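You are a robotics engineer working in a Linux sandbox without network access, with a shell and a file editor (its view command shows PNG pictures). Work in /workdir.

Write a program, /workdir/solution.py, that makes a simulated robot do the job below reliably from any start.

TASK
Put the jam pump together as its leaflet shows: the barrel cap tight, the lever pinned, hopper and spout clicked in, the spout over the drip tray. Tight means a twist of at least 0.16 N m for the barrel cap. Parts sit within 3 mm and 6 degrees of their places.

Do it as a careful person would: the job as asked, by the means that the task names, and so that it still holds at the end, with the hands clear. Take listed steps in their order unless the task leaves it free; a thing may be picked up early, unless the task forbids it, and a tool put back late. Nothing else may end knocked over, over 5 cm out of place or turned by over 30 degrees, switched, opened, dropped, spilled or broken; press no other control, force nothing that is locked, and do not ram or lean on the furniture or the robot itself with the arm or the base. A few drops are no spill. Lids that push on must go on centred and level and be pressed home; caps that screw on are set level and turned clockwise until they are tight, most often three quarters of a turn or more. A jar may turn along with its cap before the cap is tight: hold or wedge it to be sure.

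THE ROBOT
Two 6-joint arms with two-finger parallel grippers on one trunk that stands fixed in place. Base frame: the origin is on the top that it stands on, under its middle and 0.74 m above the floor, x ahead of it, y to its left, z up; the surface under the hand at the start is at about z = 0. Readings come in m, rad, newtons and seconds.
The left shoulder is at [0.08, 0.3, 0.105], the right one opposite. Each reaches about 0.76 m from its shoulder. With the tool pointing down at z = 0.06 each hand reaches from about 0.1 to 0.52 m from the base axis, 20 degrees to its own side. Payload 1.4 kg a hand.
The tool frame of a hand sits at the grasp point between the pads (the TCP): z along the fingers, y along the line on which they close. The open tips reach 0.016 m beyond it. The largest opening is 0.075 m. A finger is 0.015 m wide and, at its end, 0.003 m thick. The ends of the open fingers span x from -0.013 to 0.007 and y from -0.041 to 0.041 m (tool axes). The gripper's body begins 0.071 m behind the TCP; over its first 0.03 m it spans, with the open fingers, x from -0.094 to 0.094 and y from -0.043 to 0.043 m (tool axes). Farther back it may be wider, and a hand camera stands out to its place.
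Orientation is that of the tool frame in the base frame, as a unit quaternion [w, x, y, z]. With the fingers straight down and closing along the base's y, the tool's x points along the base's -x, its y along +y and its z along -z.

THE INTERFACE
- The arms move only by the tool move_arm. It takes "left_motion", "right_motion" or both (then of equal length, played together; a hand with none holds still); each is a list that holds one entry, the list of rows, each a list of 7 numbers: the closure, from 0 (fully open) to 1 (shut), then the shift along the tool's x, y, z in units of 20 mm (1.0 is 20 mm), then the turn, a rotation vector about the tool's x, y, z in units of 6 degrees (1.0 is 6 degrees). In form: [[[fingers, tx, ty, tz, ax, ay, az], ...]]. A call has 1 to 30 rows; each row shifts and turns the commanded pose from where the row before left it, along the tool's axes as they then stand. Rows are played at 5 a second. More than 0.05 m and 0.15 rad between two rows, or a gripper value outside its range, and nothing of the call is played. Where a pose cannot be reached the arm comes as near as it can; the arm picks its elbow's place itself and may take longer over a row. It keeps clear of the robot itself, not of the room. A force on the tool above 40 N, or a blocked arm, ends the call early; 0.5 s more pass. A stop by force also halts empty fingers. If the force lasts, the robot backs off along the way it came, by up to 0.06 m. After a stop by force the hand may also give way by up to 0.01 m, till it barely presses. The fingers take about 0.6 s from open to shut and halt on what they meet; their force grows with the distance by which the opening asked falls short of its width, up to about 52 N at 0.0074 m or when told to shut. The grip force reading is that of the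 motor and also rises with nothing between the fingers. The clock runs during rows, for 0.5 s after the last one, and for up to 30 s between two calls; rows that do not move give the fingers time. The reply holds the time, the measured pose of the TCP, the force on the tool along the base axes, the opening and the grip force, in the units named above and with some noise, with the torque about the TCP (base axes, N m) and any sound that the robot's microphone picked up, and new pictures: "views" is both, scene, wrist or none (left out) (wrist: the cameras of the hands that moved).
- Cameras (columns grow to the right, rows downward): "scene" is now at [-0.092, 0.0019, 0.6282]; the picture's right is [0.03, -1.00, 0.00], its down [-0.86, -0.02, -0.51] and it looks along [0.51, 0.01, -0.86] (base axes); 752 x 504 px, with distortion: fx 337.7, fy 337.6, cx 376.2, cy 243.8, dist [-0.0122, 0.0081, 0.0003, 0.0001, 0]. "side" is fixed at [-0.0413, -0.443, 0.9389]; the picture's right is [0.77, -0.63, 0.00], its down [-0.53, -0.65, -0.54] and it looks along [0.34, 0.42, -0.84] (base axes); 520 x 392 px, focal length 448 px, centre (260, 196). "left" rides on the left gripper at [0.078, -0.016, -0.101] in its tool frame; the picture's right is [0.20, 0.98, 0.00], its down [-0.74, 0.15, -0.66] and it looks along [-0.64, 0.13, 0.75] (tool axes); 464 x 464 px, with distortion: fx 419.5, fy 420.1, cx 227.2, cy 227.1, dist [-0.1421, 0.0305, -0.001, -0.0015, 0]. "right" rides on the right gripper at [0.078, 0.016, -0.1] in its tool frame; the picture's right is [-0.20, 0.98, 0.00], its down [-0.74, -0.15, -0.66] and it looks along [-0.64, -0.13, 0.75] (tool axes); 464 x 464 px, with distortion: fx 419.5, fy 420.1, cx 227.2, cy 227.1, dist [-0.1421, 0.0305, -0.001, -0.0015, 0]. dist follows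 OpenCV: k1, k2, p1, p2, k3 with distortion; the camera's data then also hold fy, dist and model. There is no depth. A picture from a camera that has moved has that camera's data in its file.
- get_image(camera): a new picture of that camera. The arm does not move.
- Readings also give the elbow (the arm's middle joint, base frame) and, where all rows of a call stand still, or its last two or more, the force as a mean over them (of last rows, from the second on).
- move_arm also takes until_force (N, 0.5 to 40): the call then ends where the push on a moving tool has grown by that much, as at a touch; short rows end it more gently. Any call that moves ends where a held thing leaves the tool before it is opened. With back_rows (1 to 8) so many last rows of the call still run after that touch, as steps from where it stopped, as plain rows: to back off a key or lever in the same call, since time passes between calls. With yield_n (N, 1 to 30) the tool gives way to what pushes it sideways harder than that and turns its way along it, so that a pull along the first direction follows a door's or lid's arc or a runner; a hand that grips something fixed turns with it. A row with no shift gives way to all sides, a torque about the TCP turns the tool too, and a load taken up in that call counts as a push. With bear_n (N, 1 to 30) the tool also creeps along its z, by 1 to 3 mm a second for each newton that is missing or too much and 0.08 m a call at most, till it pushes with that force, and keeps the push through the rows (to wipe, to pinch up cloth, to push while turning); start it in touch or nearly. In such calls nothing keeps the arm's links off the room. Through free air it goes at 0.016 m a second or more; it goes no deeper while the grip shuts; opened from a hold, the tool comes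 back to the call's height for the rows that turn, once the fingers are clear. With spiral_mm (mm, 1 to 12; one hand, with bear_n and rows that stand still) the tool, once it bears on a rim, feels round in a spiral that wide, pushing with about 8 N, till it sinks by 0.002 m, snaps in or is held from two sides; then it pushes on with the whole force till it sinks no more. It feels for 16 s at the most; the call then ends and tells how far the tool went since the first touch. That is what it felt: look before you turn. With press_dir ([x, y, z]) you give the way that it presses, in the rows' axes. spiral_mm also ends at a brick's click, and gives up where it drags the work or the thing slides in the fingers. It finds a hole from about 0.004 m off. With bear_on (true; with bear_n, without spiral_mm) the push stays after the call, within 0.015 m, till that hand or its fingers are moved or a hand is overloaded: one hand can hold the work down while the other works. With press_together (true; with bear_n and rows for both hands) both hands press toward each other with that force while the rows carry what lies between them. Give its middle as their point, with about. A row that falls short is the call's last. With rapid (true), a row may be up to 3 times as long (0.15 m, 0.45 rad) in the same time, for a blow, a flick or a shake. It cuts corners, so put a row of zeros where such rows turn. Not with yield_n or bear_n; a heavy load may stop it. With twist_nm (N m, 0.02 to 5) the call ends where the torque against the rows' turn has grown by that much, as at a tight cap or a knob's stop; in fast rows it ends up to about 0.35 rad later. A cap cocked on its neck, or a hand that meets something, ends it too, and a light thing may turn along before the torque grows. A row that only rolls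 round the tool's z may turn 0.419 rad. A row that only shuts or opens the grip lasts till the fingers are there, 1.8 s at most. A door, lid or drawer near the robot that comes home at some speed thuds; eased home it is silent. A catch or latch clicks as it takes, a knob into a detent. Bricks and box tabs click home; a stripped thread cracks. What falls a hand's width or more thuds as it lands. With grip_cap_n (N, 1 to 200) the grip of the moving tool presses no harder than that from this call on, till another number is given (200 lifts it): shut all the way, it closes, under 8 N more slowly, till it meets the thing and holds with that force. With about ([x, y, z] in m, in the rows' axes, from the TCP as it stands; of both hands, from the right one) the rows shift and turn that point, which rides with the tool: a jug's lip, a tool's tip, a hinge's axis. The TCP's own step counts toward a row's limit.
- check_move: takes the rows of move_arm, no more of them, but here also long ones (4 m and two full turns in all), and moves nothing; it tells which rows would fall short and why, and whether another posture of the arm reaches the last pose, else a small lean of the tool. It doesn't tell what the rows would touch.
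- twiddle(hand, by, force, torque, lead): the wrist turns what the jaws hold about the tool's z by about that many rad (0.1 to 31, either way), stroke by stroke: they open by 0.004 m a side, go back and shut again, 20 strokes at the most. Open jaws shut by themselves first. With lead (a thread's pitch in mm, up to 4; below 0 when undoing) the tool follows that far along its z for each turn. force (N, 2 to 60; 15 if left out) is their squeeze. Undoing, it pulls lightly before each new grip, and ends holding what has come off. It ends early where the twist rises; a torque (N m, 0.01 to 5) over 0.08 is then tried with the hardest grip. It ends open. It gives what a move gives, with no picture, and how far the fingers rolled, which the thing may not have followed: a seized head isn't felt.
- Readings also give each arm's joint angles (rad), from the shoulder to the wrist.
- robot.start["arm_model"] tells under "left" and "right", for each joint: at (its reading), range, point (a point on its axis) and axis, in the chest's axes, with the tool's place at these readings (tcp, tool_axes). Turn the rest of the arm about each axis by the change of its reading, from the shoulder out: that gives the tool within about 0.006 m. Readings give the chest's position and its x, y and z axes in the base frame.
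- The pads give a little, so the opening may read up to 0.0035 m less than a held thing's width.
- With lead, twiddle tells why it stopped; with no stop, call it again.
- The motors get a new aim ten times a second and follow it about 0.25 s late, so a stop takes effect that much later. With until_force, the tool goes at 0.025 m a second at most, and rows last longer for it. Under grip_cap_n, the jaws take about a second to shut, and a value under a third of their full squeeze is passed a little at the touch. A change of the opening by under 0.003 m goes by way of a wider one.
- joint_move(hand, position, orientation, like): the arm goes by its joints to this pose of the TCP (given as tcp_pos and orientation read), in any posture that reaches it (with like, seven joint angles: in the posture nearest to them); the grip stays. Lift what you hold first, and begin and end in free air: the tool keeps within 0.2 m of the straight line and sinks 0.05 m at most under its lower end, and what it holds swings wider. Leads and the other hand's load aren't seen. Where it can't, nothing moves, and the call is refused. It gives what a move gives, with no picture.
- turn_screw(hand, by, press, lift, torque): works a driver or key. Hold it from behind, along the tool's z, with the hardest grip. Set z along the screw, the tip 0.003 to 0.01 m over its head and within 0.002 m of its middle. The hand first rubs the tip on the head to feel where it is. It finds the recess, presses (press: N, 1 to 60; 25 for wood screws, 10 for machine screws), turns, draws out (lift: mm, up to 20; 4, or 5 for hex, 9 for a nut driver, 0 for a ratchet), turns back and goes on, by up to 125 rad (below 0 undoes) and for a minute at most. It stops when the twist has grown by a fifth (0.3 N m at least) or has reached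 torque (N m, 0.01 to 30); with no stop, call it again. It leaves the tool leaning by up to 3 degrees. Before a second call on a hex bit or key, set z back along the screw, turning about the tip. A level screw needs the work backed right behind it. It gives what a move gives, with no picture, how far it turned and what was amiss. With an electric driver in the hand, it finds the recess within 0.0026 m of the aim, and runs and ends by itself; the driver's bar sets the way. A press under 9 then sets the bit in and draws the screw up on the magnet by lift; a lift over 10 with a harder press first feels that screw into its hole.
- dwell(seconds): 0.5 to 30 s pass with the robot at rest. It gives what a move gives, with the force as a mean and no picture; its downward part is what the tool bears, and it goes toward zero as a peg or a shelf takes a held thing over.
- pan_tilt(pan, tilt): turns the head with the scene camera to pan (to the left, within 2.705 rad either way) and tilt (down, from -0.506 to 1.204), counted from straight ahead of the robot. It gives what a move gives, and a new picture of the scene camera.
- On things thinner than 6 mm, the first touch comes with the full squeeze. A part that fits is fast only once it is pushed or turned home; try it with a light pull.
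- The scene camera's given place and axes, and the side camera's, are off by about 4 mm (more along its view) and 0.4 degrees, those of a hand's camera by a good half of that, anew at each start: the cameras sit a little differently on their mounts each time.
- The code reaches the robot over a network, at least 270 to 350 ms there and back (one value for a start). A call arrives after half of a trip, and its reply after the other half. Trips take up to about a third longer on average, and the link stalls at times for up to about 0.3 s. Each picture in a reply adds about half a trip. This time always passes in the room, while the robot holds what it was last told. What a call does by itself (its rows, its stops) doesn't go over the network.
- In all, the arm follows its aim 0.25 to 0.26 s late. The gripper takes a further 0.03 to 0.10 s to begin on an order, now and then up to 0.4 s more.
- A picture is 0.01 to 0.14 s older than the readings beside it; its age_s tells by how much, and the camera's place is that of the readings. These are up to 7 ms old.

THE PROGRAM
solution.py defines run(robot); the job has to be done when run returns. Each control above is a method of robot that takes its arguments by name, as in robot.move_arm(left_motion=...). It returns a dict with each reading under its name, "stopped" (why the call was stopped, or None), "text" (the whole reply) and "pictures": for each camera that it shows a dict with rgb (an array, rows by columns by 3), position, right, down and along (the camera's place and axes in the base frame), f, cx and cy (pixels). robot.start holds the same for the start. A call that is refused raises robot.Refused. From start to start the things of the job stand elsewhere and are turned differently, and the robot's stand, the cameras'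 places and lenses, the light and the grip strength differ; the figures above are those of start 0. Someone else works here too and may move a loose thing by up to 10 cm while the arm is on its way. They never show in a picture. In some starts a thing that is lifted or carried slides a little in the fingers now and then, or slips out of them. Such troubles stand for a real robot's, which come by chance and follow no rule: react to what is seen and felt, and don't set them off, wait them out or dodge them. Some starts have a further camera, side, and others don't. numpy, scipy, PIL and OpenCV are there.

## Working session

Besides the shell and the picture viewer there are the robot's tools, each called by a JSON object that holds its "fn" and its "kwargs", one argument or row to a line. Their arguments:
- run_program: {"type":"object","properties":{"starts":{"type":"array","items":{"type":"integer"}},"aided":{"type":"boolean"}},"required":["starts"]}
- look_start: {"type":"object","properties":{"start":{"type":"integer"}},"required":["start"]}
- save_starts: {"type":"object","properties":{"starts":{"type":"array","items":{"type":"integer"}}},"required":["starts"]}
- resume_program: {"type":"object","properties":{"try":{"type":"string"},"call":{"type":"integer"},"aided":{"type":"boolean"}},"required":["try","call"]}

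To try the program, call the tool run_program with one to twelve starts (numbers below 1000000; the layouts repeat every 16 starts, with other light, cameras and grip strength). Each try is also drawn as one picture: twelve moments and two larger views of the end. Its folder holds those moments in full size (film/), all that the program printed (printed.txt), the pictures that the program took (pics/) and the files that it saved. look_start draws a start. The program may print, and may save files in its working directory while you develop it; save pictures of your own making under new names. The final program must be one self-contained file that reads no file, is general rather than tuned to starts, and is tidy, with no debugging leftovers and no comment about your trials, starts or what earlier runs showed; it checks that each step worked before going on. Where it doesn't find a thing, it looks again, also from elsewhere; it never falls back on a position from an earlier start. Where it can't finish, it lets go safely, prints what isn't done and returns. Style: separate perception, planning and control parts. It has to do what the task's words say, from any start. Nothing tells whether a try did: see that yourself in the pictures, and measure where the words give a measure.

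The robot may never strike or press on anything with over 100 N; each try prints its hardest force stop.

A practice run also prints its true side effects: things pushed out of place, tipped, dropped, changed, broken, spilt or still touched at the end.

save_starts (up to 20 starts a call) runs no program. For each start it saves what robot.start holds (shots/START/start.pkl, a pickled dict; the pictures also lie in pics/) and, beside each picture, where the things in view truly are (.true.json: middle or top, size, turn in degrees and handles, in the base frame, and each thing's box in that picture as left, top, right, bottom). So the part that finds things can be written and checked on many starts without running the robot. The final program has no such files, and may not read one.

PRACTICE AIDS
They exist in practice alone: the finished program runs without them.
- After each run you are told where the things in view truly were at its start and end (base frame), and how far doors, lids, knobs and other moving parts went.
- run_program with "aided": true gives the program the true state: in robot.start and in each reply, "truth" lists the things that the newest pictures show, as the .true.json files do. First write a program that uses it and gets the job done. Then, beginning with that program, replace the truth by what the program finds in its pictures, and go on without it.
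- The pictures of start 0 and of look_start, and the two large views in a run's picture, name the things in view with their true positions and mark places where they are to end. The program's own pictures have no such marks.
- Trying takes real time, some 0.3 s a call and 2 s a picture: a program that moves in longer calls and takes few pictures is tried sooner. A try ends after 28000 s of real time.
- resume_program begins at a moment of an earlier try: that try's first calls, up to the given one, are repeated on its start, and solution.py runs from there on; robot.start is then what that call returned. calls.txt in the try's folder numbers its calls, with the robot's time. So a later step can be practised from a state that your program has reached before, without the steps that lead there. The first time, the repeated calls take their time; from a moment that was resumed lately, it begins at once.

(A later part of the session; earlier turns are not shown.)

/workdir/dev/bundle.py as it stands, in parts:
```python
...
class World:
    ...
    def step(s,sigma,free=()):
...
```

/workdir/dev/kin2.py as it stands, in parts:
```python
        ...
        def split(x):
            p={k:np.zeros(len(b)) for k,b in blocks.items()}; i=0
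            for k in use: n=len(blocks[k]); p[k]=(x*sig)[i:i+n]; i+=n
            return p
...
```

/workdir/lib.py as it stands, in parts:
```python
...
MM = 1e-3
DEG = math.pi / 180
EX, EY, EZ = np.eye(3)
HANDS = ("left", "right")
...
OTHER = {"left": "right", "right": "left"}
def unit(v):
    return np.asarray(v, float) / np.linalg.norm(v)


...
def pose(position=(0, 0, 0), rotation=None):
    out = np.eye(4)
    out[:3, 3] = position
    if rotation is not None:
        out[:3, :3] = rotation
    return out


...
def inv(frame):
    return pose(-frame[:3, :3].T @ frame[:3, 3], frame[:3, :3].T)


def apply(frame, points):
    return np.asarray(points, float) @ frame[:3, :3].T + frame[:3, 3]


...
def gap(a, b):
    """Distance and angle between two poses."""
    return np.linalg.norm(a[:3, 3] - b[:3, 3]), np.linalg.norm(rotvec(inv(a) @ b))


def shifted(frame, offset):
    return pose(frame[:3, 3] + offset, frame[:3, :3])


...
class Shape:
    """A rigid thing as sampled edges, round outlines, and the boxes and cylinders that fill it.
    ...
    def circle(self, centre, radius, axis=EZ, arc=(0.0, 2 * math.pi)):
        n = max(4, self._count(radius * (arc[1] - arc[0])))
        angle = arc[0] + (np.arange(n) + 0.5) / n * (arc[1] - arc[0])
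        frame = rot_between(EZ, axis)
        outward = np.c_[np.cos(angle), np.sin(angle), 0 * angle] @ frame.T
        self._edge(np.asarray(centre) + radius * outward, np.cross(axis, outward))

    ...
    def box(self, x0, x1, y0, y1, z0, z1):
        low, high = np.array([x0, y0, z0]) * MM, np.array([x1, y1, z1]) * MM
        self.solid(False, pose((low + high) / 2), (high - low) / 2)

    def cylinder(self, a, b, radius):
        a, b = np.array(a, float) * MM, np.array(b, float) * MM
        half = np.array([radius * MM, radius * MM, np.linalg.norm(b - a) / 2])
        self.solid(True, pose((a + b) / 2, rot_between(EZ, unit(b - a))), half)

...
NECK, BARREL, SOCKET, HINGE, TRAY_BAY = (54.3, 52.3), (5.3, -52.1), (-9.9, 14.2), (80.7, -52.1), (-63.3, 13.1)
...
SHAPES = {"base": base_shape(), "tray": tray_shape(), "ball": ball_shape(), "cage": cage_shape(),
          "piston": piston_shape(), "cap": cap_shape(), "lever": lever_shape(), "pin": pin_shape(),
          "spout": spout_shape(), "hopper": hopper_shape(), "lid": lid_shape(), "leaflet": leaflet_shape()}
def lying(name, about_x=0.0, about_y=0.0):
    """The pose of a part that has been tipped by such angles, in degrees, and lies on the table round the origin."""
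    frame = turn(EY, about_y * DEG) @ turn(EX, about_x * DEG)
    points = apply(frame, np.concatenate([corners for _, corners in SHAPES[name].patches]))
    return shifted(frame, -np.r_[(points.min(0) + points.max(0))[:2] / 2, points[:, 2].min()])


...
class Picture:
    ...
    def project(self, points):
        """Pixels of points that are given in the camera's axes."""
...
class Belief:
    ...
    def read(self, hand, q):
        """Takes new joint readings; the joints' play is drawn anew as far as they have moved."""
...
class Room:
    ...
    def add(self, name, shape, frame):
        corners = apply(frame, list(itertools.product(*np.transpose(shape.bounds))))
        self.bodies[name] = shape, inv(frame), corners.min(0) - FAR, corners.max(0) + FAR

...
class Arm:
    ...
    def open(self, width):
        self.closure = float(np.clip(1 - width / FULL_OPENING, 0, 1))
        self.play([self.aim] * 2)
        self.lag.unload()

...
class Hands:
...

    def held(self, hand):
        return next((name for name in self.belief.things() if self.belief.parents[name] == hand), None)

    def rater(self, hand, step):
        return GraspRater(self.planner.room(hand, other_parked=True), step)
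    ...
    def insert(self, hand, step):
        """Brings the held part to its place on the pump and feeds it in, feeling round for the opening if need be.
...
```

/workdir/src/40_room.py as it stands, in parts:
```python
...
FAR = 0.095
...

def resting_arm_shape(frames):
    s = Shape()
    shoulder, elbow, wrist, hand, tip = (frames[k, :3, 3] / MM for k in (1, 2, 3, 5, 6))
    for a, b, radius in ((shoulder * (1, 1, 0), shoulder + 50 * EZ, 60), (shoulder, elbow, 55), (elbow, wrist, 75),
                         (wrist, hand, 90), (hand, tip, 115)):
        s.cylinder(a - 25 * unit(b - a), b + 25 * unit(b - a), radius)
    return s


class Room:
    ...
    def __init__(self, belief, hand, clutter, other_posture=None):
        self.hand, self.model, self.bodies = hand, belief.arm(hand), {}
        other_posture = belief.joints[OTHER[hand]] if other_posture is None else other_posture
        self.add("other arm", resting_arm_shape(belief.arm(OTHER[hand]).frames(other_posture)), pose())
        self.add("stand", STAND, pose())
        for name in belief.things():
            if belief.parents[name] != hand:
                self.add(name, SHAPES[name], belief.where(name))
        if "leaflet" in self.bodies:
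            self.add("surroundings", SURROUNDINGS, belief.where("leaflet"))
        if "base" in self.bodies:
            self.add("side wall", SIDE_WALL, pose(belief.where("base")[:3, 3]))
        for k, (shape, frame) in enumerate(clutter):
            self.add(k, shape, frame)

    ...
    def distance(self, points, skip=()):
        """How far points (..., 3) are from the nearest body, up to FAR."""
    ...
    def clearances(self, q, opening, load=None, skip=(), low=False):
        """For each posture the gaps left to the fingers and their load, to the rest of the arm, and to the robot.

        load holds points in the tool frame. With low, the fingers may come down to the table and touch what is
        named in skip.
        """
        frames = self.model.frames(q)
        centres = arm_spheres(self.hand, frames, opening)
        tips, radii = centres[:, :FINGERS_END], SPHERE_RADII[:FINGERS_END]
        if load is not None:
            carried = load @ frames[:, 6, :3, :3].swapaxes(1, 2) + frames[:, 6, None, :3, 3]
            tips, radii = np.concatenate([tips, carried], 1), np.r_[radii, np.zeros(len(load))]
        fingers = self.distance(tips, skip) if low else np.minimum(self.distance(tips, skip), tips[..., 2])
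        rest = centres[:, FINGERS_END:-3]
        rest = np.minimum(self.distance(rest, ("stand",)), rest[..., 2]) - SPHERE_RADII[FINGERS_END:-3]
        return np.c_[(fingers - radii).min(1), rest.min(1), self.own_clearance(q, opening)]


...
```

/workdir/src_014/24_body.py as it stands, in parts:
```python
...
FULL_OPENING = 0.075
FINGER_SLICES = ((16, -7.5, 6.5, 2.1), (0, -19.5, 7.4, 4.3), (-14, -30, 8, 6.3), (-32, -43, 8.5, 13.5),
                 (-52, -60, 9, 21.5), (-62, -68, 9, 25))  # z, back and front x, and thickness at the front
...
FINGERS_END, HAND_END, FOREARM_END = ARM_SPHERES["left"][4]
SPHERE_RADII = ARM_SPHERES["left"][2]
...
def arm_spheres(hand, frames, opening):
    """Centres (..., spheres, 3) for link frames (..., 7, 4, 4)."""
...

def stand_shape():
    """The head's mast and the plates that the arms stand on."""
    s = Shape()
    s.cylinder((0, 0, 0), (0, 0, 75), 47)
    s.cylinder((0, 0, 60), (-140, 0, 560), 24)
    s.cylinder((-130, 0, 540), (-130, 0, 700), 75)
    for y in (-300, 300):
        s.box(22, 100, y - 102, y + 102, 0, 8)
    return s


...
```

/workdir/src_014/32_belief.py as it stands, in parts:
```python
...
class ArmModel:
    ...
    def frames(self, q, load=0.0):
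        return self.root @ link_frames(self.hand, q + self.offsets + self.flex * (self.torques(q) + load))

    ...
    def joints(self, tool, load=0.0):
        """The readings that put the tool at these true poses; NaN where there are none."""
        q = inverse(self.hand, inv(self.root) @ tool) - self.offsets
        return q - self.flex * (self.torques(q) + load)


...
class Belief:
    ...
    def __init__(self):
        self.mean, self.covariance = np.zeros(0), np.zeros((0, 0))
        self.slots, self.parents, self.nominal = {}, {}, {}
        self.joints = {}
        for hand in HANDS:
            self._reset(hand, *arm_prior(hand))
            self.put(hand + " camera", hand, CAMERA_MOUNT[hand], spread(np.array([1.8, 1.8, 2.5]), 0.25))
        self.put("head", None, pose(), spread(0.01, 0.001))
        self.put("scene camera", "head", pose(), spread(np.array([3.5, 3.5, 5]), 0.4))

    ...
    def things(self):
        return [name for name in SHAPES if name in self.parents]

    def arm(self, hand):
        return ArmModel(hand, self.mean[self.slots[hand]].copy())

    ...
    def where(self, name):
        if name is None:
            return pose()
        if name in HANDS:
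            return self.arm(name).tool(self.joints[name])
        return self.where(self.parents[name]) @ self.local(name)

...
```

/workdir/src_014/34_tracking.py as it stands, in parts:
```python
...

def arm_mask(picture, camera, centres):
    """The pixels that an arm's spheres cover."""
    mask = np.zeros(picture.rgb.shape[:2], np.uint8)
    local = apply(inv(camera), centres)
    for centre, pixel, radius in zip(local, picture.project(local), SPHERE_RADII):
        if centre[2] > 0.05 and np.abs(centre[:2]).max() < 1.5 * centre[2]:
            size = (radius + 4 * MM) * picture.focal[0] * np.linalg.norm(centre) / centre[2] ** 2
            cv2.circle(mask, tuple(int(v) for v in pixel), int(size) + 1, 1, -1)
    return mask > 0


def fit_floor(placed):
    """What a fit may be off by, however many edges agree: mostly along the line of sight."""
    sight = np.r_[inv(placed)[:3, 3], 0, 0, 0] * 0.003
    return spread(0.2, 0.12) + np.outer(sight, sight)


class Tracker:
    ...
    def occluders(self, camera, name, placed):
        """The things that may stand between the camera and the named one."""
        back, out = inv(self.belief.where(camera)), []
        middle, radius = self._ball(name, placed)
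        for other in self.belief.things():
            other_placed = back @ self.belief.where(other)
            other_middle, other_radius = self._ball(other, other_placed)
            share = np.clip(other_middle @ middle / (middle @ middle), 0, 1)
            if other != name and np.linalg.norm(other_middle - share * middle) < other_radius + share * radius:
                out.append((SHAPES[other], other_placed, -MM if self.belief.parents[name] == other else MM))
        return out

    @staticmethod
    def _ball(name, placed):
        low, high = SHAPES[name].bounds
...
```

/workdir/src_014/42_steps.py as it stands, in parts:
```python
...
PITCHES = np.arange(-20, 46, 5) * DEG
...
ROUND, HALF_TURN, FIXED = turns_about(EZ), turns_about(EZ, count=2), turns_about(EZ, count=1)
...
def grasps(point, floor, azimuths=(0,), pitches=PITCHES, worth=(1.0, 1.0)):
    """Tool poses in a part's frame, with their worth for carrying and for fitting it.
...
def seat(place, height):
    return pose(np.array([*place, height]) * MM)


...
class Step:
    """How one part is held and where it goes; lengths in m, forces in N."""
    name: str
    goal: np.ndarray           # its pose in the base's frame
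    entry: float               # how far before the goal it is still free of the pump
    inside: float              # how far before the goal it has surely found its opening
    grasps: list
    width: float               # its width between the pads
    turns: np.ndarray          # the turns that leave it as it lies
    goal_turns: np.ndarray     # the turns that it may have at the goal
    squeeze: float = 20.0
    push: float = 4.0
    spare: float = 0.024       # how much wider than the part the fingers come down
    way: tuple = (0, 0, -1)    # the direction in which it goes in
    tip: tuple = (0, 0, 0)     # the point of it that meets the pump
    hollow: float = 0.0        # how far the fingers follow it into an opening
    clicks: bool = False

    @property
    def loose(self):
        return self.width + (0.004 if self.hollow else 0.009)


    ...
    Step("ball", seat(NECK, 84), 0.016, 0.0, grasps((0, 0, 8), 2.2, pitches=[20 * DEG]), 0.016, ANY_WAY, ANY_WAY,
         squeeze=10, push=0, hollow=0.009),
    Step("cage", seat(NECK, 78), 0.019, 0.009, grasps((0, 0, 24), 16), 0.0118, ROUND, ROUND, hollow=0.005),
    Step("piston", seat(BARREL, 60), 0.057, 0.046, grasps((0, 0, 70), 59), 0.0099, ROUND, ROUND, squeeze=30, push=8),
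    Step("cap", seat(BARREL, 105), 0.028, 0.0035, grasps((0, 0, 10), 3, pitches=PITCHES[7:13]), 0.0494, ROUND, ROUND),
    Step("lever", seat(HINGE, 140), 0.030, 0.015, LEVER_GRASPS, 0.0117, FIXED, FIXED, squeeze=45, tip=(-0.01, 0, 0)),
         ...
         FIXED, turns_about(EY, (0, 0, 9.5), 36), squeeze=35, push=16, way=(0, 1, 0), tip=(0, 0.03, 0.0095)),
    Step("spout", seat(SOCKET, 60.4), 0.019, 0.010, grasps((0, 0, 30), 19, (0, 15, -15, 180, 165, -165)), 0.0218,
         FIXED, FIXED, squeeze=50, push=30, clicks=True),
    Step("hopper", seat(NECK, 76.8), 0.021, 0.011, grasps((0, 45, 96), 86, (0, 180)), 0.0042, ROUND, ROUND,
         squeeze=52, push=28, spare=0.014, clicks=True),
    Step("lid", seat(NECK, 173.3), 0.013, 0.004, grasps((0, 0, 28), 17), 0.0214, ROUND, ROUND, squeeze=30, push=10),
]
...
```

View /workdir/start0/pics/000_scene.png

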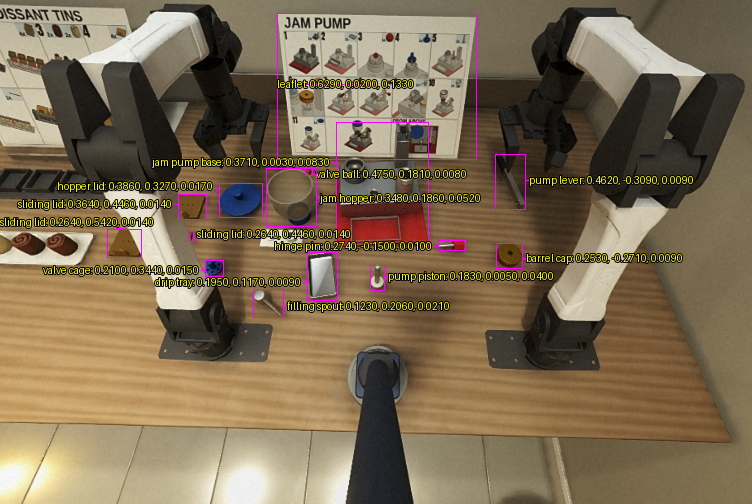

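```bash
cd /workdir && cat > dev/t_txt.py <<'E'
import sys; sys.path.insert(0,'/workdir')
from dev.data import *
import collections
for run in sys.argv[1:]:
    R=read(run); B=set(); C=collections.Counter()
    for n,k,a,r in R:
        for t in r.get('truth') or []:
            if t['name']=='jam pump base': B.add((tuple(t['centre']),t['yaw']))
        for l in r['text'].split('\n'):
            if not l.startswith(('t:','left','right','chest','head','pictures')): C[(l[:150],r.get('stopped'))]+=1
    print(run,len(R),B); 
    for k,v in C.items(): print('   ',v,k)
print([t for t in R[-1][3]['truth'] if t['name'] in ('jam pump base','barrel cap')])
print(R[-1][3]['text'])
E
python dev/t_txt.py 014_start0 014_start1 014_start10 014_start12; grep -n -A60 "STEP cap" runs/014_start12/log.txt | cut -c1-170 | tail -32
```

```text
014_start0 496 {((0.371, 0.003, 0.083), -85.0)}
    1 ('stopped in row 12 (right hand): the held thing left the tool; the commanded pose is now the measured one', 'stopped in row 12 (right hand): the held thing left the tool; the commanded pose is now the measured one')
    1 ('stopped in row 9 (right hand): the held thing left the tool; the commanded pose is now the measured one', 'stopped in row 9 (right hand): the held thing left the tool; the commanded pose is now the measured one')
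    1 ('heard: snap', None)
014_start1 501 {((0.319, 0.053, 0.083), -84.0)}
    1 ('stopped in row 12 (right hand): the held thing left the tool; the commanded pose is now the measured one', 'stopped in row 12 (right hand): the held thing left the tool; the commanded pose is now the measured one')
    2 ('heard: snap', None)
014_start10 565 {((0.356, 0.008, 0.083), -86.0)}
    1 ('heard: snap', None)
    1 ('heard: pop', None)
    1 ('stopped in row 1 (left hand): the held thing left the tool; the commanded pose is now the measured one', 'stopped in row 1 (left hand): the held thing left the tool; the commanded pose is now the measured one')
014_start12 497 {((0.383, 0.041, 0.083), -88.0)}
    1 ('heard: snap', None)
[{'name': 'jam pump base', 'centre': [0.383, 0.041, 0.083], 'size': [0.196, 0.196, 0.165], 'yaw': -88.0, 'tilt': 0, 'foot_top_z': [0.0, 0.165]}, {'name': 'barrel cap', 'centre': [0.39, -0.011, 0.108], 'size': [0.05, 0.05, 0.018], 'yaw': 70.0, 'tilt': 0, 'foot_top_z': [0.099, 0.117]}]
t: 923.8
left_tcp_pos: [0.4343, 0.0963, 0.2391]
left_orientation: [0.338, 0.23, 0.909, -0.084]
left_contact_force: [-0.1, -0.1, -0.4]
left_mean force: [-0.2, 0.63, -0.8]
left_ft_torque: [0.0, -0.03, 0.02]
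left_width: 0.0302
left_grasp_force: 0.0
left_joint angles: [0.501, 0.169, 0.0, 1.299, 0.96, 1.576, 0.002]
left_elbow: [0.1171, 0.2691, 0.3649]
right_tcp_pos: [0.3068, -0.2982, 0.4411]
right_orientation: [0.603, -0.002, 0.798, -0.002]
right_contact_force: [-0.3, 0.5, -0.6]
right_mean force: [-0.4, 0.17, 0.02]
right_ft_torque: [-0.02, 0.01, 0.02]
right_width: 0.0295
right_grasp_force: 0.1
right_joint angles: [0.023, -0.503, 0.0, 1.309, 1.044, 1.593, 0.0]
right_elbow: [-0.0472, -0.302, 0.336]
left joints allow a turn about the tool's z of: [2.094, -2.094]
chest position: [0.0, 0.0001, 0.1051]
chest axes: [[1.0, 0.0, 0.0], [0.0, 1.0, 0.0], [0.0, 0.0, 1.0]]
head pan, tilt: [0.344, 1.096]
232- 198     bear F0.0 at [  4.7 -53.1 130.3] off [-0.6 -1.  -0. ] rot [-0.   0.1 -0.1] Fread [-1.6 -1.1 -0.7] w 49.6 Tz -0.03
233- 199     bear F0.0 at [  4.8 -52.4 126.7] off [-0.5 -0.3 -0.6] rot [ 0.   0.1 -0.1] Fread [ 0.3  0.4 -0.5] w 49.6 Tz 0.02
234- 200     bear F0.0 at [  5.1 -53.3 122.5] off [-0.2 -1.2 -1.2] rot [-0.1  0.1 -0.1] Fread [-1.7 -1.5 -1.1] w 49.6 Tz 0.02
235- 201     bear F0.0 at [  4.9 -51.8 120. ] off [-0.4  0.3  0.5] rot [ 0.1  0.1 -0.1] Fread [2.3 1.4 0.3] w 49.6 Tz 0.03
236- 202     bear F0.0 at [  5.6 -52.4 117.7] off [ 0.3 -0.3  0.7] rot [ 0.   0.1 -0.2] Fread [ 0.5  0.3 -1. ] w 49.6 Tz -0.05
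237- 203     bear F0.0 at [  5.2 -51.4 115.9] off [-0.1  0.7  1.2] rot [ 0.  -0.  -0.1] Fread [ 0.4  1.5 -0.8] w 49.6 Tz -0.02
238- 204     bear F0.0 at [  5.8 -52.2 112.9] off [ 0.5 -0.1  0. ] rot [ 0.1 -0.  -0.1] Fread [ 0.5  0.2 -0.7] w 49.6 Tz -0.02
239- 205     bear F0.0 at [  5.  -51.9 108.8] off [-0.3  0.2 -1.1] rot [ 0.   0.1 -0.1] Fread [ 1.   0.6 -0.7] w 49.6 Tz 0.00
240- 206     bear F0.0 at [  5.7 -52.2 105.9] off [ 0.4 -0.1  0.2] rot [ 0.1 -0.1 -0.2] Fread [-0.6 -2.1 -1.7] w 49.6 Tz -0.02
241- 207     bear F0.0 at [  5.6 -51.5 104.8] off [0.3 0.6 1.9] rot [ 0.2 -0.3 -0. ] Fread [1.9 0.5 1.7] w 49.6 Tz -0.01
242- 208     bear F0.0 at [  6.3 -52.1 104.5] off [1.  0.  2.7] rot [ 0.2 -0.3 -0.2] Fread [ 0.7 -0.   1. ] w 49.6 Tz -0.02
243- 209     bear F2.5 at [  5.9 -51.  105.1] off [0.6 1.1 3.6] rot [ 0.2 -0.5  0. ] Fread [0.5 1.  4.5] w 49.6 Tz -0.03
244- 210     bear F4.0 at [  6.2 -51.1 105.4] off [0.9 1.  3.2] rot [ 0.2 -0.5  0. ] Fread [0.1 0.1 5.7] w 49.6 Tz 0.05
245- 213      fit r cap OK  sup 0.82 n 114 sur 1.5 d [-0.4 -0.  -0. ] [0.  0.7 0. ] vs truth [1.  0.8 0. ]
246- 213    inserted cap short -0.2 [0.105, 0.123]
247- 214     sweep 8 rows 28 deg F [0.8, 1.1, 2.1] Tz 0.08 z 122.9
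248- 215     sweep 8 rows 32 deg F [-1.8, -2.9, 1.7] Tz 0.0 z 122.5
249- 216     sweep 1 rows 4 deg F [-2.7, -4.9, 1.5] Tz 0.06 z 122.3
250- 219     sweep 21 rows 140 deg F [-2.3, -1.2, -1.1] Tz -0.03 z 122.6
251- 222     settle 3 calls [-0.2 -0.4 -0.4] 0.27 deg sag [-1. -2.  0.  2. -2. -2.] play [1. 2. 1. 1. 1. 1.]
252- 223     shut w 49.6 F 10.9
253- 224     sweep 8 rows 28 deg F [-0.3, 0.3, 3.3] Tz 0.04 z 123.5
254- 225     sweep 8 rows 31 deg F [-0.6, 0.6, 3.5] Tz 0.01 z 123.2
255- 226     sweep 8 rows 32 deg F [-1.3, -0.8, 2.8] Tz 0.06 z 122.9
256- 227     sweep 8 rows 32 deg F [-0.3, -1.3, 2.7] Tz 0.04 z 123.1
257- 228     sweep 4 rows 16 deg F [-1.6, -4.2, 0.9] Tz 0.05 z 122.9
258- 231     sweep 21 rows 140 deg F [0.0, 1.0, -1.4] Tz 0.0 z 120.8
259- 232     settle 1 calls [ 0.8 -0.3 -0.5] 0.20 deg sag [ 0. -0.  0.  1. -1.  0.] play [1. 2. 1. 1. 1. 1.]
260- 233     shut w 49.6 F 15.5
261- 234     sweep 8 rows 28 deg F [4.4, 0.8, 5.7] Tz 0.05 z 122.7
262- 235     sweep 8 rows 32 deg F [-0.7, 0.7, 3.6] Tz 0.02 z 122.2
263- 236     sweep 8 rows 32 deg F [-2.4, -2.6, 1.7] Tz 0.06 z 122.1
```

```bash
cd /workdir && for r in 12 10; do awk '/STEP cap/,/STEP lever/' runs/014_start$r/log.txt | grep -E "sweep|shut|bear F2.0|Trouble" | awk '/sweep/{printf "%s:%sd/%s ", $1,$5,substr($(NF-2),1,5)} /shut/{printf "\n[shut F%s] ",$NF} /bear/{printf "b%s ",$NF}' ; echo; echo; done; python - <<'E'
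import sys; sys.path.insert(0,'/workdir')
from dev.data import *
for run in ('014_start12',):
    last=None
    for n,k,a,r in read(run):
        for t in r.get('truth') or []:
            if t['name']=='barrel cap' and 255<n<345:
                v=(t['yaw'],t['foot_top_z'][0])
                if v!=last: print(n,v,end=' '); last=v
E
```

```text
[shut F16.8] 214:28d/0.08 215:32d/0.0 216:4d/0.06 219:140d/-0.03 
[shut F10.9] 224:28d/0.04 225:31d/0.01 226:32d/0.06 227:32d/0.04 228:16d/0.05 231:140d/0.0 
[shut F15.5] 234:28d/0.05 235:32d/0.02 236:32d/0.06 237:32d/0.05 238:16d/0.04 241:140d/0.03 
[shut F11.5] 245:28d/0.07 246:32d/0.05 247:32d/0.04 248:32d/0.0 249:16d/0.04 253:140d/-0.07 
[shut F11.8] 256:28d/0.06 257:32d/0.08 258:32d/0.08 259:32d/0.04 260:16d/0.02 263:140d/-0.04 
[shut F11.2] 267:28d/0.07 268:32d/0.04 269:32d/0.04 270:32d/0.06 271:16d/0.01 275:140d/0.0 
[shut F12.0] 281:28d/0.05 282:32d/0.06 283:32d/0.05 284:32d/0.06 285:16d/0.01 288:140d/-0.06 
[shut F15.5] 291:28d/0.05 292:32d/0.0 293:32d/0.04 294:32d/0.06 295:16d/0.02 298:140d/-0.09 
[shut F15.0] 301:27d/0.25 304:28d/-0.1 
[shut F33.9] b0.14 b0.24 b0.25 b0.28 b0.31 b0.16 b0.32 


[shut F16.6] 208:27d/0.08 209:33d/0.05 210:16d/0.03 213:140d/-0.01 
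[shut F12.2] 215:28d/0.05 216:32d/0.04 217:32d/0.03 218:32d/0.08 219:20d/0.07 222:140d/-0.01 
[shut F12.6] 226:27d/0.08 227:32d/0.08 228:32d/0.04 229:32d/-0.01 230:16d/0.07 233:140d/-0.02 
[shut F16.3] 237:28d/0.05 238:32d/0.07 239:32d/0.02 240:32d/0.06 241:15d/0.05 245:140d/-0.03 
[shut F11.7] 249:28d/0.05 250:32d/0.03 251:32d/0.05 252:32d/0.08 253:16d/0.06 256:140d/0.0 
[shut F12.3] 260:28d/-0.07 261:32d/0.06 262:32d/0.1 263:32d/0.07 264:16d/0.03 267:140d/-0.01 
[shut F15.9] 274:28d/0.06 275:32d/0.02 276:32d/0.02 277:32d/0.04 278:16d/0.03 282:140d/0.0 
[shut F12.5] 289:28d/0.06 290:32d/0.04 291:32d/0.06 292:32d/0.04 293:16d/0.05 298:140d/-0.04 
[shut F11.8] 304:26d/0.3 308:42d/-0.04 
[shut F34.2] b0.12 b0.31 b0.31 b0.28 b0.30 b0.33 

256 (-90.0, 0.102) 257 (-121.0, 0.102) 258 (-154.0, 0.102) 259 (174.0, 0.102) 260 (159.0, 0.102) 261 (158.0, 0.102) 267 (131.0, 0.102) 268 (98.0, 0.101) 269 (66.0, 0.101) 270 (34.0, 0.101) 271 (18.0, 0.101) 281 (-9.0, 0.101) 282 (-41.0, 0.101) 283 (-73.0, 0.1) 284 (-105.0, 0.1) 285 (-121.0, 0.1) 291 (-149.0, 0.1) 292 (179.0, 0.1) 293 (147.0, 0.1) 294 (115.0, 0.099) 295 (98.0, 0.099) 301 (72.0, 0.099) 308 (71.0, 0.099) 312 (70.0, 0.099) 
```

```bash
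cd /workdir
python - <<'E'
import re
def sub(path, old, new, count=1):
    s=open(path).read(); assert old in s, (path, old); open(path,'w').write(s.replace(old,new,count))

# ---- body
sub('src/24_body.py','''def stand_shape():''','''def gripper_shape(opening):
    """A hand as solids in its tool frame."""
    s = Shape()
    heights = (16, 8, 0, -8, -16, -27, -39, -50, -61)
    z, *profile = np.transpose(FINGER_SLICES[::-1])
    for sign in (-1, 1):
        for high, low in zip(heights, heights[1:]):
            back, front, thick = (np.interp(low, z, column) for column in profile)
            s.box(back, front, *sorted(sign * (opening / 2 / MM + np.array([0, thick]))), low, high)
    s.box(-70, 9, -opening / 2 / MM - 30, opening / 2 / MM + 30, -75, -58)
    s.box(-92, 6, -47, 47, -95, -66)
    s.cylinder((-44, 0, -90), (-44, 0, -195), 32)
    s.box(-103, 70, -22, 22, -131, -95)
    s.box(65, 103, -35, 35, -126, -88)
    return s


def stand_shape():''')

# ---- belief
sub('src/32_belief.py','''        self.joints = {}
''','''        self.joints, self.openings = {}, dict.fromkeys(HANDS, FULL_OPENING)
''')
sub('src/32_belief.py','''    def arm(self, hand):''','''    def held(self, hand):
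        return next((name for name in self.things() if self.parents[name] == hand), None)

    def arm(self, hand):''')

# ---- tracking
s=open('src/34_tracking.py').read()
a=s.index('def arm_mask'); b=s.index('def fit_floor')
s=s[:a]+'''def arms_mask(picture, belief):
    """The pixels that the arms cover, but for the hand that the camera rides on."""
    mask, back = np.zeros(picture.rgb.shape[:2], np.uint8), inv(belief.where(picture.camera))
    for hand in HANDS:
        first = FOREARM_END if belief.parents[picture.camera] == hand else 0
        local = apply(back, arm_spheres(hand, belief.arm(hand).frames(belief.joints[hand]), belief.openings[hand]))
        for centre, pixel, radius in list(zip(local, picture.project(local), SPHERE_RADII))[first:]:
            if centre[2] > 0.05 and np.abs(centre[:2]).max() < 1.5 * centre[2]:
                size = (radius + 10 * MM) * picture.focal[0] * np.linalg.norm(centre) / centre[2] ** 2
                cv2.circle(mask, tuple(int(v) for v in pixel), int(size) + 1, 1, -1)
    return mask > 0


'''+s[b:]
open('src/34_tracking.py','w').write(s)
sub('src/34_tracking.py','''-MM if self.belief.parents[name] == other else MM))
        return out''','''-MM if self.belief.parents[name] == other else MM))
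        holder = self.belief.parents[name]
        if holder in HANDS and holder != self.belief.parents[camera]:
            out.append((gripper_shape(self.belief.openings[holder]), back @ self.belief.where(holder), MM))
        return out''')

# ---- room
s=open('src/40_room.py').read()
a=s.index('def resting_arm_shape'); b=s.index('        self.add("stand"')
s=s[:a]+'''def upper_arm_shape(frames):
    s = Shape()
    shoulder, elbow, wrist, hand = (frames[k, :3, 3] / MM for k in (1, 2, 3, 5))
    for a, b, radius in ((shoulder * (1, 1, 0), shoulder + 50 * EZ, 60), (shoulder, elbow, 55), (elbow, wrist, 75),
                         (wrist, hand, 90)):
        s.cylinder(a - 25 * unit(b - a), b + 25 * unit(b - a), radius)
    return s


class Room:
    """A snapshot of everything that one arm has to keep clear of; below floor there may be unknown things."""

    def __init__(self, belief, hand, clutter, floor, other_posture=None):
        self.hand, self.model, self.floor, self.bodies = hand, belief.arm(hand), floor, {}
        other = belief.arm(OTHER[hand]).frames(belief.joints[OTHER[hand]] if other_posture is None else other_posture)
        self.add("other arm", upper_arm_shape(other), pose())
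        self.add("other hand", gripper_shape(belief.openings[OTHER[hand]]), other[6])
'''+s[b:]
s=s.replace('''        fingers = self.distance(tips, skip) if low else np.minimum(self.distance(tips, skip), tips[..., 2])
        rest = centres[:, FINGERS_END:-3]
        rest = np.minimum(self.distance(rest, ("stand",)), rest[..., 2]) - SPHERE_RADII[FINGERS_END:-3]
''','''        fingers = np.minimum(self.distance(tips, skip), FAR if low else tips[..., 2] - self.floor)
        rest = centres[:, FINGERS_END:-3]
        floors = self.floor * (np.arange(FINGERS_END, len(SPHERE_RADII) - 3) < FOREARM_END)
        rest = np.minimum(self.distance(rest, ("stand",)), rest[..., 2] - floors) - SPHERE_RADII[FINGERS_END:-3]
''')
open('src/40_room.py','w').write(s)

# ---- steps
sub('src/42_steps.py','''    clicks: bool = False

    @property
    def loose(self):
        return self.width + (0.004 if self.hollow else 0.009)
''','''    sinks: float = 0.0         # how far beyond the goal it ends, by its weight or on its thread
    clicks: bool = False

    @property
    def loose(self):
        return self.width + (0.004 if self.hollow else 0.009)

    @property
    def wide(self):
        return min(self.width + self.spare, FULL_OPENING)

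    @property
    def home(self):
        return shifted(self.goal, self.sinks * np.array(self.way))

    def misfit(self, placed):
        """How far a pose in the base's frame is short of the goal, beside the way to it, and turned from it."""
        way, off = np.array(self.way), apply(placed, self.tip) - apply(self.goal, self.tip)
        if len(self.goal_turns) > 2:
            angle = math.acos(np.clip(way @ placed[:3, :3] @ way, -1, 1))
        else:
            angle = min(gap(self.goal @ spin, placed)[1] for spin in self.goal_turns)
        return -off @ way, np.linalg.norm(off - (off @ way) * way), angle

    def has_entered(self, belief):
        short, beside, angle = self.misfit(inv(belief.where("base")) @ belief.where(self.name))
        return -self.sinks - 0.01 < short < self.inside and beside < 0.005 and angle < 20 * DEG
''')
sub('src/42_steps.py','squeeze=10, push=0, hollow=0.009),','squeeze=10, push=0, hollow=0.009, sinks=0.024),')
sub('src/42_steps.py','0.0494, ROUND, ROUND),','0.0494, ROUND, ROUND,\n         squeeze=16, sinks=0.006),')
sub('src/42_steps.py','seat(SOCKET, 60.4), 0.019, 0.010','seat(SOCKET, 62), 0.0175, 0.0085')
sub('src/42_steps.py','seat(NECK, 76.8), 0.021, 0.011','seat(NECK, 78), 0.020, 0.010')
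sub('src/42_steps.py','seat(NECK, 173.3), 0.013, 0.004','seat(NECK, 175), 0.0115, 0.003')
s=open('src/42_steps.py').read().rstrip('\n')+'''

# Where a toppled part can be pinched and still leave room for its usual grasp: the point, the part's axis there,
# whether the pads close along that axis rather than across it, and the width.
PINCHES = {"tray": [((0, 0, 8), EX, True, 0.052)],
           "cage": [((0, 0, 2), EZ, False, 0.0348)],
           "piston": [((0, 0, 8), EZ, False, 0.0258), ((0, 0, 30), EZ, False, 0.0099)],
           "cap": [((0, 0, 8), EZ, False, 0.0494)],
           "lever": [((x, 0, 9), EZ, True, 0.0177) for x in (-15, -125)],
           "pin": [((0, 24, 9.5), EY, False, 0.0078)],
           "spout": [((-42, 0, 33), EX, False, 0.0072)],
           "hopper": [((0, 0, 9), EZ, False, 0.0536)]}


def pinch_steps(step, lying):
    """For each place at which the toppled part can be pinched from above, the step with such grasps."""
    for point, axis, along, width in PINCHES.get(step.name, ()):
        point, axis = apply(lying, np.array(point) * MM) / MM, lying[:3, :3] @ axis
        heading = math.atan2(axis[1], axis[0]) / DEG
        azimuths = heading + np.arange(0, 360, 30 if abs(axis[2]) > 0.9 else 180) + 90 * along
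        pinch = dataclasses.replace(step, width=width, spare=0.02, squeeze=35, hollow=0.0, turns=FIXED)
        fingers = arm_spheres("left", np.tile(np.eye(4), (7, 1, 1)), pinch.wide)[:FINGERS_END]
        tools = [inv(lying) @ tool for tool, _ in grasps(point, max(2.0, point[2] - 11), azimuths, PITCHES[::2])]
        pinch.grasps = [(tool, (1, 1)) for tool in tools
                        if (SHAPES[step.name].distance(apply(tool, fingers)) - SPHERE_RADII[:FINGERS_END]).min() > 0.004]
        if pinch.grasps and not (along and abs(axis[2]) > 0.4):
            yield pinch


'''
open('src/42_steps.py','w').write(s)
E
grep -n "lid" runs/014_start*/log.txt | grep -E "inserted|now" | cut -c1-200; for s in 1 12; do awk '/STEP spout/,/STEP hopper/' runs/014_start$s/log.txt | grep -E "bear|TEXT|inserted" | tail -14| cut -c1-150; done
```

```text
runs/014_start0/log.txt:502: 492    inserted lid short 1.7 [0.175, 0.209]
runs/014_start0/log.txt:505: 495    now [0.  0.1 1.4] [ -0.1  -0.  -29.9] {'name': 'hopper lid', 'centre': [0.421, 0.06, 0.192], 'size': [0.096, 0.096, 0.033], 'yaw': -145.0, 'tilt': 0, 'foot_top_z': 
runs/014_start1/log.txt:517: 497    inserted lid short 1.4 [0.175, 0.208]
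runs/014_start1/log.txt:520: 500    now [-0.4  0.6  1.7] [ -0.2  -0.1 -44.8] {'name': 'hopper lid', 'centre': [0.367, 0.111, 0.192], 'size': [0.096, 0.096, 0.033], 'yaw': 127.0, 'tilt': 0, 'foot_top_z
runs/014_start10/log.txt:554: 561    inserted lid short -12.3 [0.161, 0.195]
runs/014_start10/log.txt:557: 564    now [ -0.2  -0.9 -12.3] [ -0.    0.2 -45.1] {'name': 'hopper lid', 'centre': [0.407, 0.062, 0.111], 'size': [0.096, 0.096, 0.033], 'yaw': -147.0, 'tilt': 0, 'foot_
runs/014_start12/log.txt:529: 493    inserted lid short 1.2 [0.175, 0.208]
runs/014_start12/log.txt:532: 496    now [0.3 0.1 1.4] [ -0.1  -0.2 -29.9] {'name': 'hopper lid', 'centre': [0.436, 0.095, 0.192], 'size': [0.096, 0.096, 0.033], 'yaw': 122.0, 'tilt': 0, 'foot_top_z':
 401     bear F0.0 at [-9.  13.5 60.8] off [ 0.9 -0.7  0.3] rot [ 0.  -0.1 -0.1] Fread [1.  0.3 0.7] w 20.6 Tz -0.02
 402    TEXT heard: snap
 402     bear F0.0 at [-8.6 14.  59.6] off [ 1.3 -0.2  1.8] rot [-0.1 -0.3  0.5] Fread [-0.4 -0.3 -2. ] w 20.6 Tz 0.00
 403     bear F0.0 at [-8.9 13.9 59.1] off [ 1.  -0.3  2.5] rot [-0.1 -0.3  0.3] Fread [0.6 0.5 2.7] w 20.6 Tz 0.08
 404     bear F2.5 at [-9.2 13.7 59. ] off [ 0.7 -0.5  2.9] rot [-0.1 -0.3  0.4] Fread [-2.2  2.3  3.5] w 20.6 Tz 0.02
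 405     bear F5.0 at [-9.  13.6 59.4] off [ 0.9 -0.6  3.4] rot [-0.3 -0.5  0.3] Fread [ 0.1 -1.5  8.9] w 20.6 Tz 0.06
 406     bear F7.5 at [-9.9 12.9 59.3] off [ 0.  -1.3  2.9] rot [-0.4 -0.4  0.1] Fread [-2.5  3.5  8. ] w 20.6 Tz 0.16
 407     bear F10.5 at [-8.6 13.4 59.6] off [ 1.3 -0.8  3.3] rot [-0.4 -0.5  0.4] Fread [-1.2  0.4 12.6] w 20.6 Tz 0.06
 408     bear F14.7 at [-9.5 12.7 59.9] off [ 0.4 -1.5  3.3] rot [-0.2 -0.4  0.2] Fread [-0.7  2.3 14.9] w 20.6 Tz 0.07
 409     bear F20.6 at [-9.2 12.3 60.2] off [ 0.7 -1.9  3.3] rot [-0.4 -0.4  0.2] Fread [-0.7  1.7 20.6] w 20.6 Tz 0.09
 410     bear F28.8 at [-10.9  12.9  56. ] off [-1.  -1.3 -1.2] rot [0.1 0.1 0.3] Fread [-1.6 -0.2 27.7] w 20.6 Tz -0.11
 411     bear F28.8 at [-10.3  13.3  55.9] off [-0.4 -0.9  2.9] rot [-0.3 -0.2  0.3] Fread [-0.8  0.3 28. ] w 20.6 Tz 0.05
 412     bear F30.0 at [-10.3  13.1  55.8] off [-0.4 -1.1  2.9] rot [-0.2 -0.1  0.3] Fread [-0.4  2.  30.6] w 20.6 Tz 0.06
 415    inserted spout short -1.3 [0.062, 0.103]
```

```bash
cd /workdir && grep -n -B12 -A8 "pop" runs/014_start10/log.txt | cut -c1-160; awk '/STEP hopper/,/STEP lid/' runs/014_start1/log.txt | grep -E "bear|TEXT|inserted" | tail -14| cut -c1-150;  awk '/STEP lid/,/xxx/' runs/014_start1/log.txt | grep -E "bear|TEXT|inserted" | tail -12| cut -c1-150
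```

```text
446- 472    TEXT heard: snap
447- 472     bear F2.5 at [-7.5 13.5 59.4] off [ 2.4 -0.7 -1.4] rot [ 0.1 -0.4  0.1] Fread [ 2.2 -0.7 -0.5] w 20.8 Tz -0.12
448- 473     bear F2.5 at [-7.3 13.6 58.9] off [ 2.6 -0.6  2.5] rot [ 0.1 -0.4  0.1] Fread [ 0.9 -0.3  4.4] w 20.8 Tz 0.03
449- 474     bear F5.0 at [-7.6 12.6 59.1] off [ 2.3 -1.6  3.2] rot [-0.7 -0.7  0.2] Fread [ 2.  -0.9  5.7] w 20.8 Tz -0.04
450- 475     bear F7.5 at [-7.6 12.1 59.2] off [ 2.3 -2.1  3.1] rot [-0.8 -0.6  0.2] Fread [1.7 0.4 9.1] w 20.8 Tz 0.00
451- 476     bear F10.5 at [-7.6 11.7 59.1] off [ 2.3 -2.5  2.9] rot [-0.7 -0.7  0.1] Fread [ 0.6  1.7 10.1] w 20.8 Tz -0.10
452- 477     bear F14.7 at [-7.3 11.5 59.7] off [ 2.6 -2.7  3.5] rot [-0.9 -0.7  0. ] Fread [ 1.5 -0.6 16.8] w 20.8 Tz 0.00
453- 478     bear F20.6 at [-8.4 12.4 58.9] off [ 1.5 -1.8  2.2] rot [-0.7 -0.4  0. ] Fread [-0.1  1.4 21.2] w 20.8 Tz -0.01
454- 479     bear F20.6 at [-8.6 12.1 58.8] off [ 1.3 -2.1  2.9] rot [-0.7 -0.4  0.1] Fread [ 0.4  2.6 21.8] w 20.8 Tz -0.02
455- 480     bear F28.8 at [-8.7 12.3 55. ] off [ 1.2 -1.9 -0.9] rot [-0.3 -0.1  0. ] Fread [ 0.5 -0.1 29.9] w 20.8 Tz 0.00
456- 481     bear F28.8 at [-8.6 12.1 54.8] off [ 1.3 -2.1  2.8] rot [-0.9 -0.4  0.1] Fread [ 0.5  0.2 28.4] w 20.8 Tz 0.03
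457- 482     bear F30.0 at [-8.8 11.7 54.8] off [ 1.1 -2.5  3. ] rot [-0.8 -0.5  0. ] Fread [-0.6  1.3 29.4] w 20.8 Tz -0.04
458: 484    TEXT heard: pop
459- 486      fit l spout OK  sup 0.64 n 103 sur 1.0 d [-0.4  0.2  0.2] [0.  0.1 0.2] vs truth [ 5.5 -0.  -4.6]
460- 486    inserted spout short -1.5 [0.062, 0.103]
461- 486 Traceback (most recent call last):
462-  File "solution.py", line 2079, in run
463-    H.fit(m.hand,st); log('   now',p6(inv(st.goal)@b.local(st.name)),rec.truth.get(st.name))
464-    ~~~~~^^^^^^^^^^^
465-  File "solution.py", line 1960, in fit
466-    raise Trouble(f"the {step.name} does not go home")
 443     bear F0.0 at [54.5 52.8 80.9] off [0.2 0.5 0.2] rot [ 0.1  0.1 -0.2] Fread [-0.1 -0.2  0.5] w 2.8 Tz -0.02
 444     bear F0.0 at [54.5 52.2 79.5] off [ 0.2 -0.1  1.6] rot [-0.  -0.  -0.2] Fread [ 0.1 -0.1  0.1] w 2.8 Tz -0.03
 445     bear F0.0 at [54.6 52.  79.3] off [ 0.3 -0.3  2.8] rot [-0.  -0.  -0.3] Fread [-0.5 -1.2  2.7] w 2.8 Tz 0.04
 446    TEXT heard: snap
 446     bear F2.5 at [54.9 52.6 78.6] off [0.6 0.3 2.3] rot [-0.3 -0.1  0.1] Fread [-0.4  0.4  0.1] w 2.8 Tz 0.00
 447     bear F5.0 at [54.9 51.4 78.6] off [ 0.6 -0.9  3. ] rot [-0.4 -0.1  0. ] Fread [-0.2 -0.6  8.9] w 2.8 Tz -0.03
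 448     bear F7.5 at [54.3 50.4 79.2] off [ 0.  -1.9  3.6] rot [-0.5 -0.1 -0.1] Fread [-1.   1.1  8.3] w 2.8 Tz -0.03
 449     bear F10.5 at [55.3 50.1 79.5] off [ 1.  -2.2  3.3] rot [-0.7 -0.1  0. ] Fread [ 0.7  0.5 11.7] w 2.8 Tz 0.04
 450     bear F14.7 at [53.6 49.4 79.8] off [-0.7 -2.9  3.3] rot [-0.8  0.3  0. ] Fread [ 1.3  0.8 16.1] w 2.8 Tz -0.14
 451     bear F20.6 at [52.4 50.  77.4] off [-1.9 -2.3  0.7] rot [-0.7  0.6  0.1] Fread [ 1.8  1.  22. ] w 2.8 Tz -0.08
 452     bear F20.6 at [52.8 49.9 78.1] off [-1.5 -2.4  3.7] rot [-0.9  0.4  0.1] Fread [ 3.4  0.3 22.6] w 2.8 Tz -0.07
 453     bear F28.0 at [53.3 48.1 75.6] off [-1.  -4.2  0.5] rot [-1.1  0.6  0.2] Fread [ 4.   1.1 29.3] w 2.8 Tz -0.17
 454     bear F28.0 at [53.8 47.6 75.5] off [-0.5 -4.7  2.9] rot [-1.3  0.3  0.1] Fread [ 1.6  1.3 27.1] w 2.8 Tz -0.13
 457    inserted hopper short 1.3 [0.078, 0.182]
 487     bear F0.0 at [ 54.3  53.3 182.3] off [-0.   1.  -0.3] rot [0.  0.  0.2] Fread [ 0.8 -1.2 -0.6] w 20.3 Tz 0.03
 488     bear F0.0 at [ 52.9  51.9 180. ] off [-1.4 -0.4  0.8] rot [0.  0.1 0. ] Fread [ 1.2 -0.7  0.2] w 20.3 Tz -0.02
 489     bear F0.0 at [ 53.9  52.7 177.2] off [-0.4  0.4  0.2] rot [0.1 0.1 0.1] Fread [0.7 0.  0.5] w 20.3 Tz -0.02
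 490     bear F0.0 at [ 53.2  51.8 175.2] off [-1.1 -0.5  0.9] rot [-0. -0.  0.] Fread [-0.1  0.5 -0.7] w 20.3 Tz -0.02
 491     bear F0.0 at [ 54.2  53.2 175.1] off [-0.1  0.9  2.9] rot [-0.2 -0.3  0.2] Fread [ 0.4 -1.6  3.2] w 20.3 Tz 0.01
 492     bear F2.5 at [ 53.6  51.8 175. ] off [-0.7 -0.5  2.9] rot [-0.3 -0.3  0.1] Fread [0.7 0.2 1.3] w 20.3 Tz -0.01
 493     bear F5.0 at [ 54.6  52.5 175.5] off [0.3 0.2 3.5] rot [-0.5 -0.4  0.2] Fread [ 1.3 -1.1  7.1] w 20.3 Tz 0.07
 494     bear F7.5 at [ 53.7  51.  175.8] off [-0.6 -1.3  3.4] rot [-0.4 -0.3  0. ] Fread [-0.4  0.4  7.3] w 20.3 Tz 0.00
 495     bear F10.0 at [ 54.   51.  176.4] off [-0.3 -1.3  3.5] rot [-0.4 -0.5  0. ] Fread [ 0.8 -0.3 11.5] w 20.3 Tz -0.01
 497    inserted lid short 1.4 [0.175, 0.208]
```

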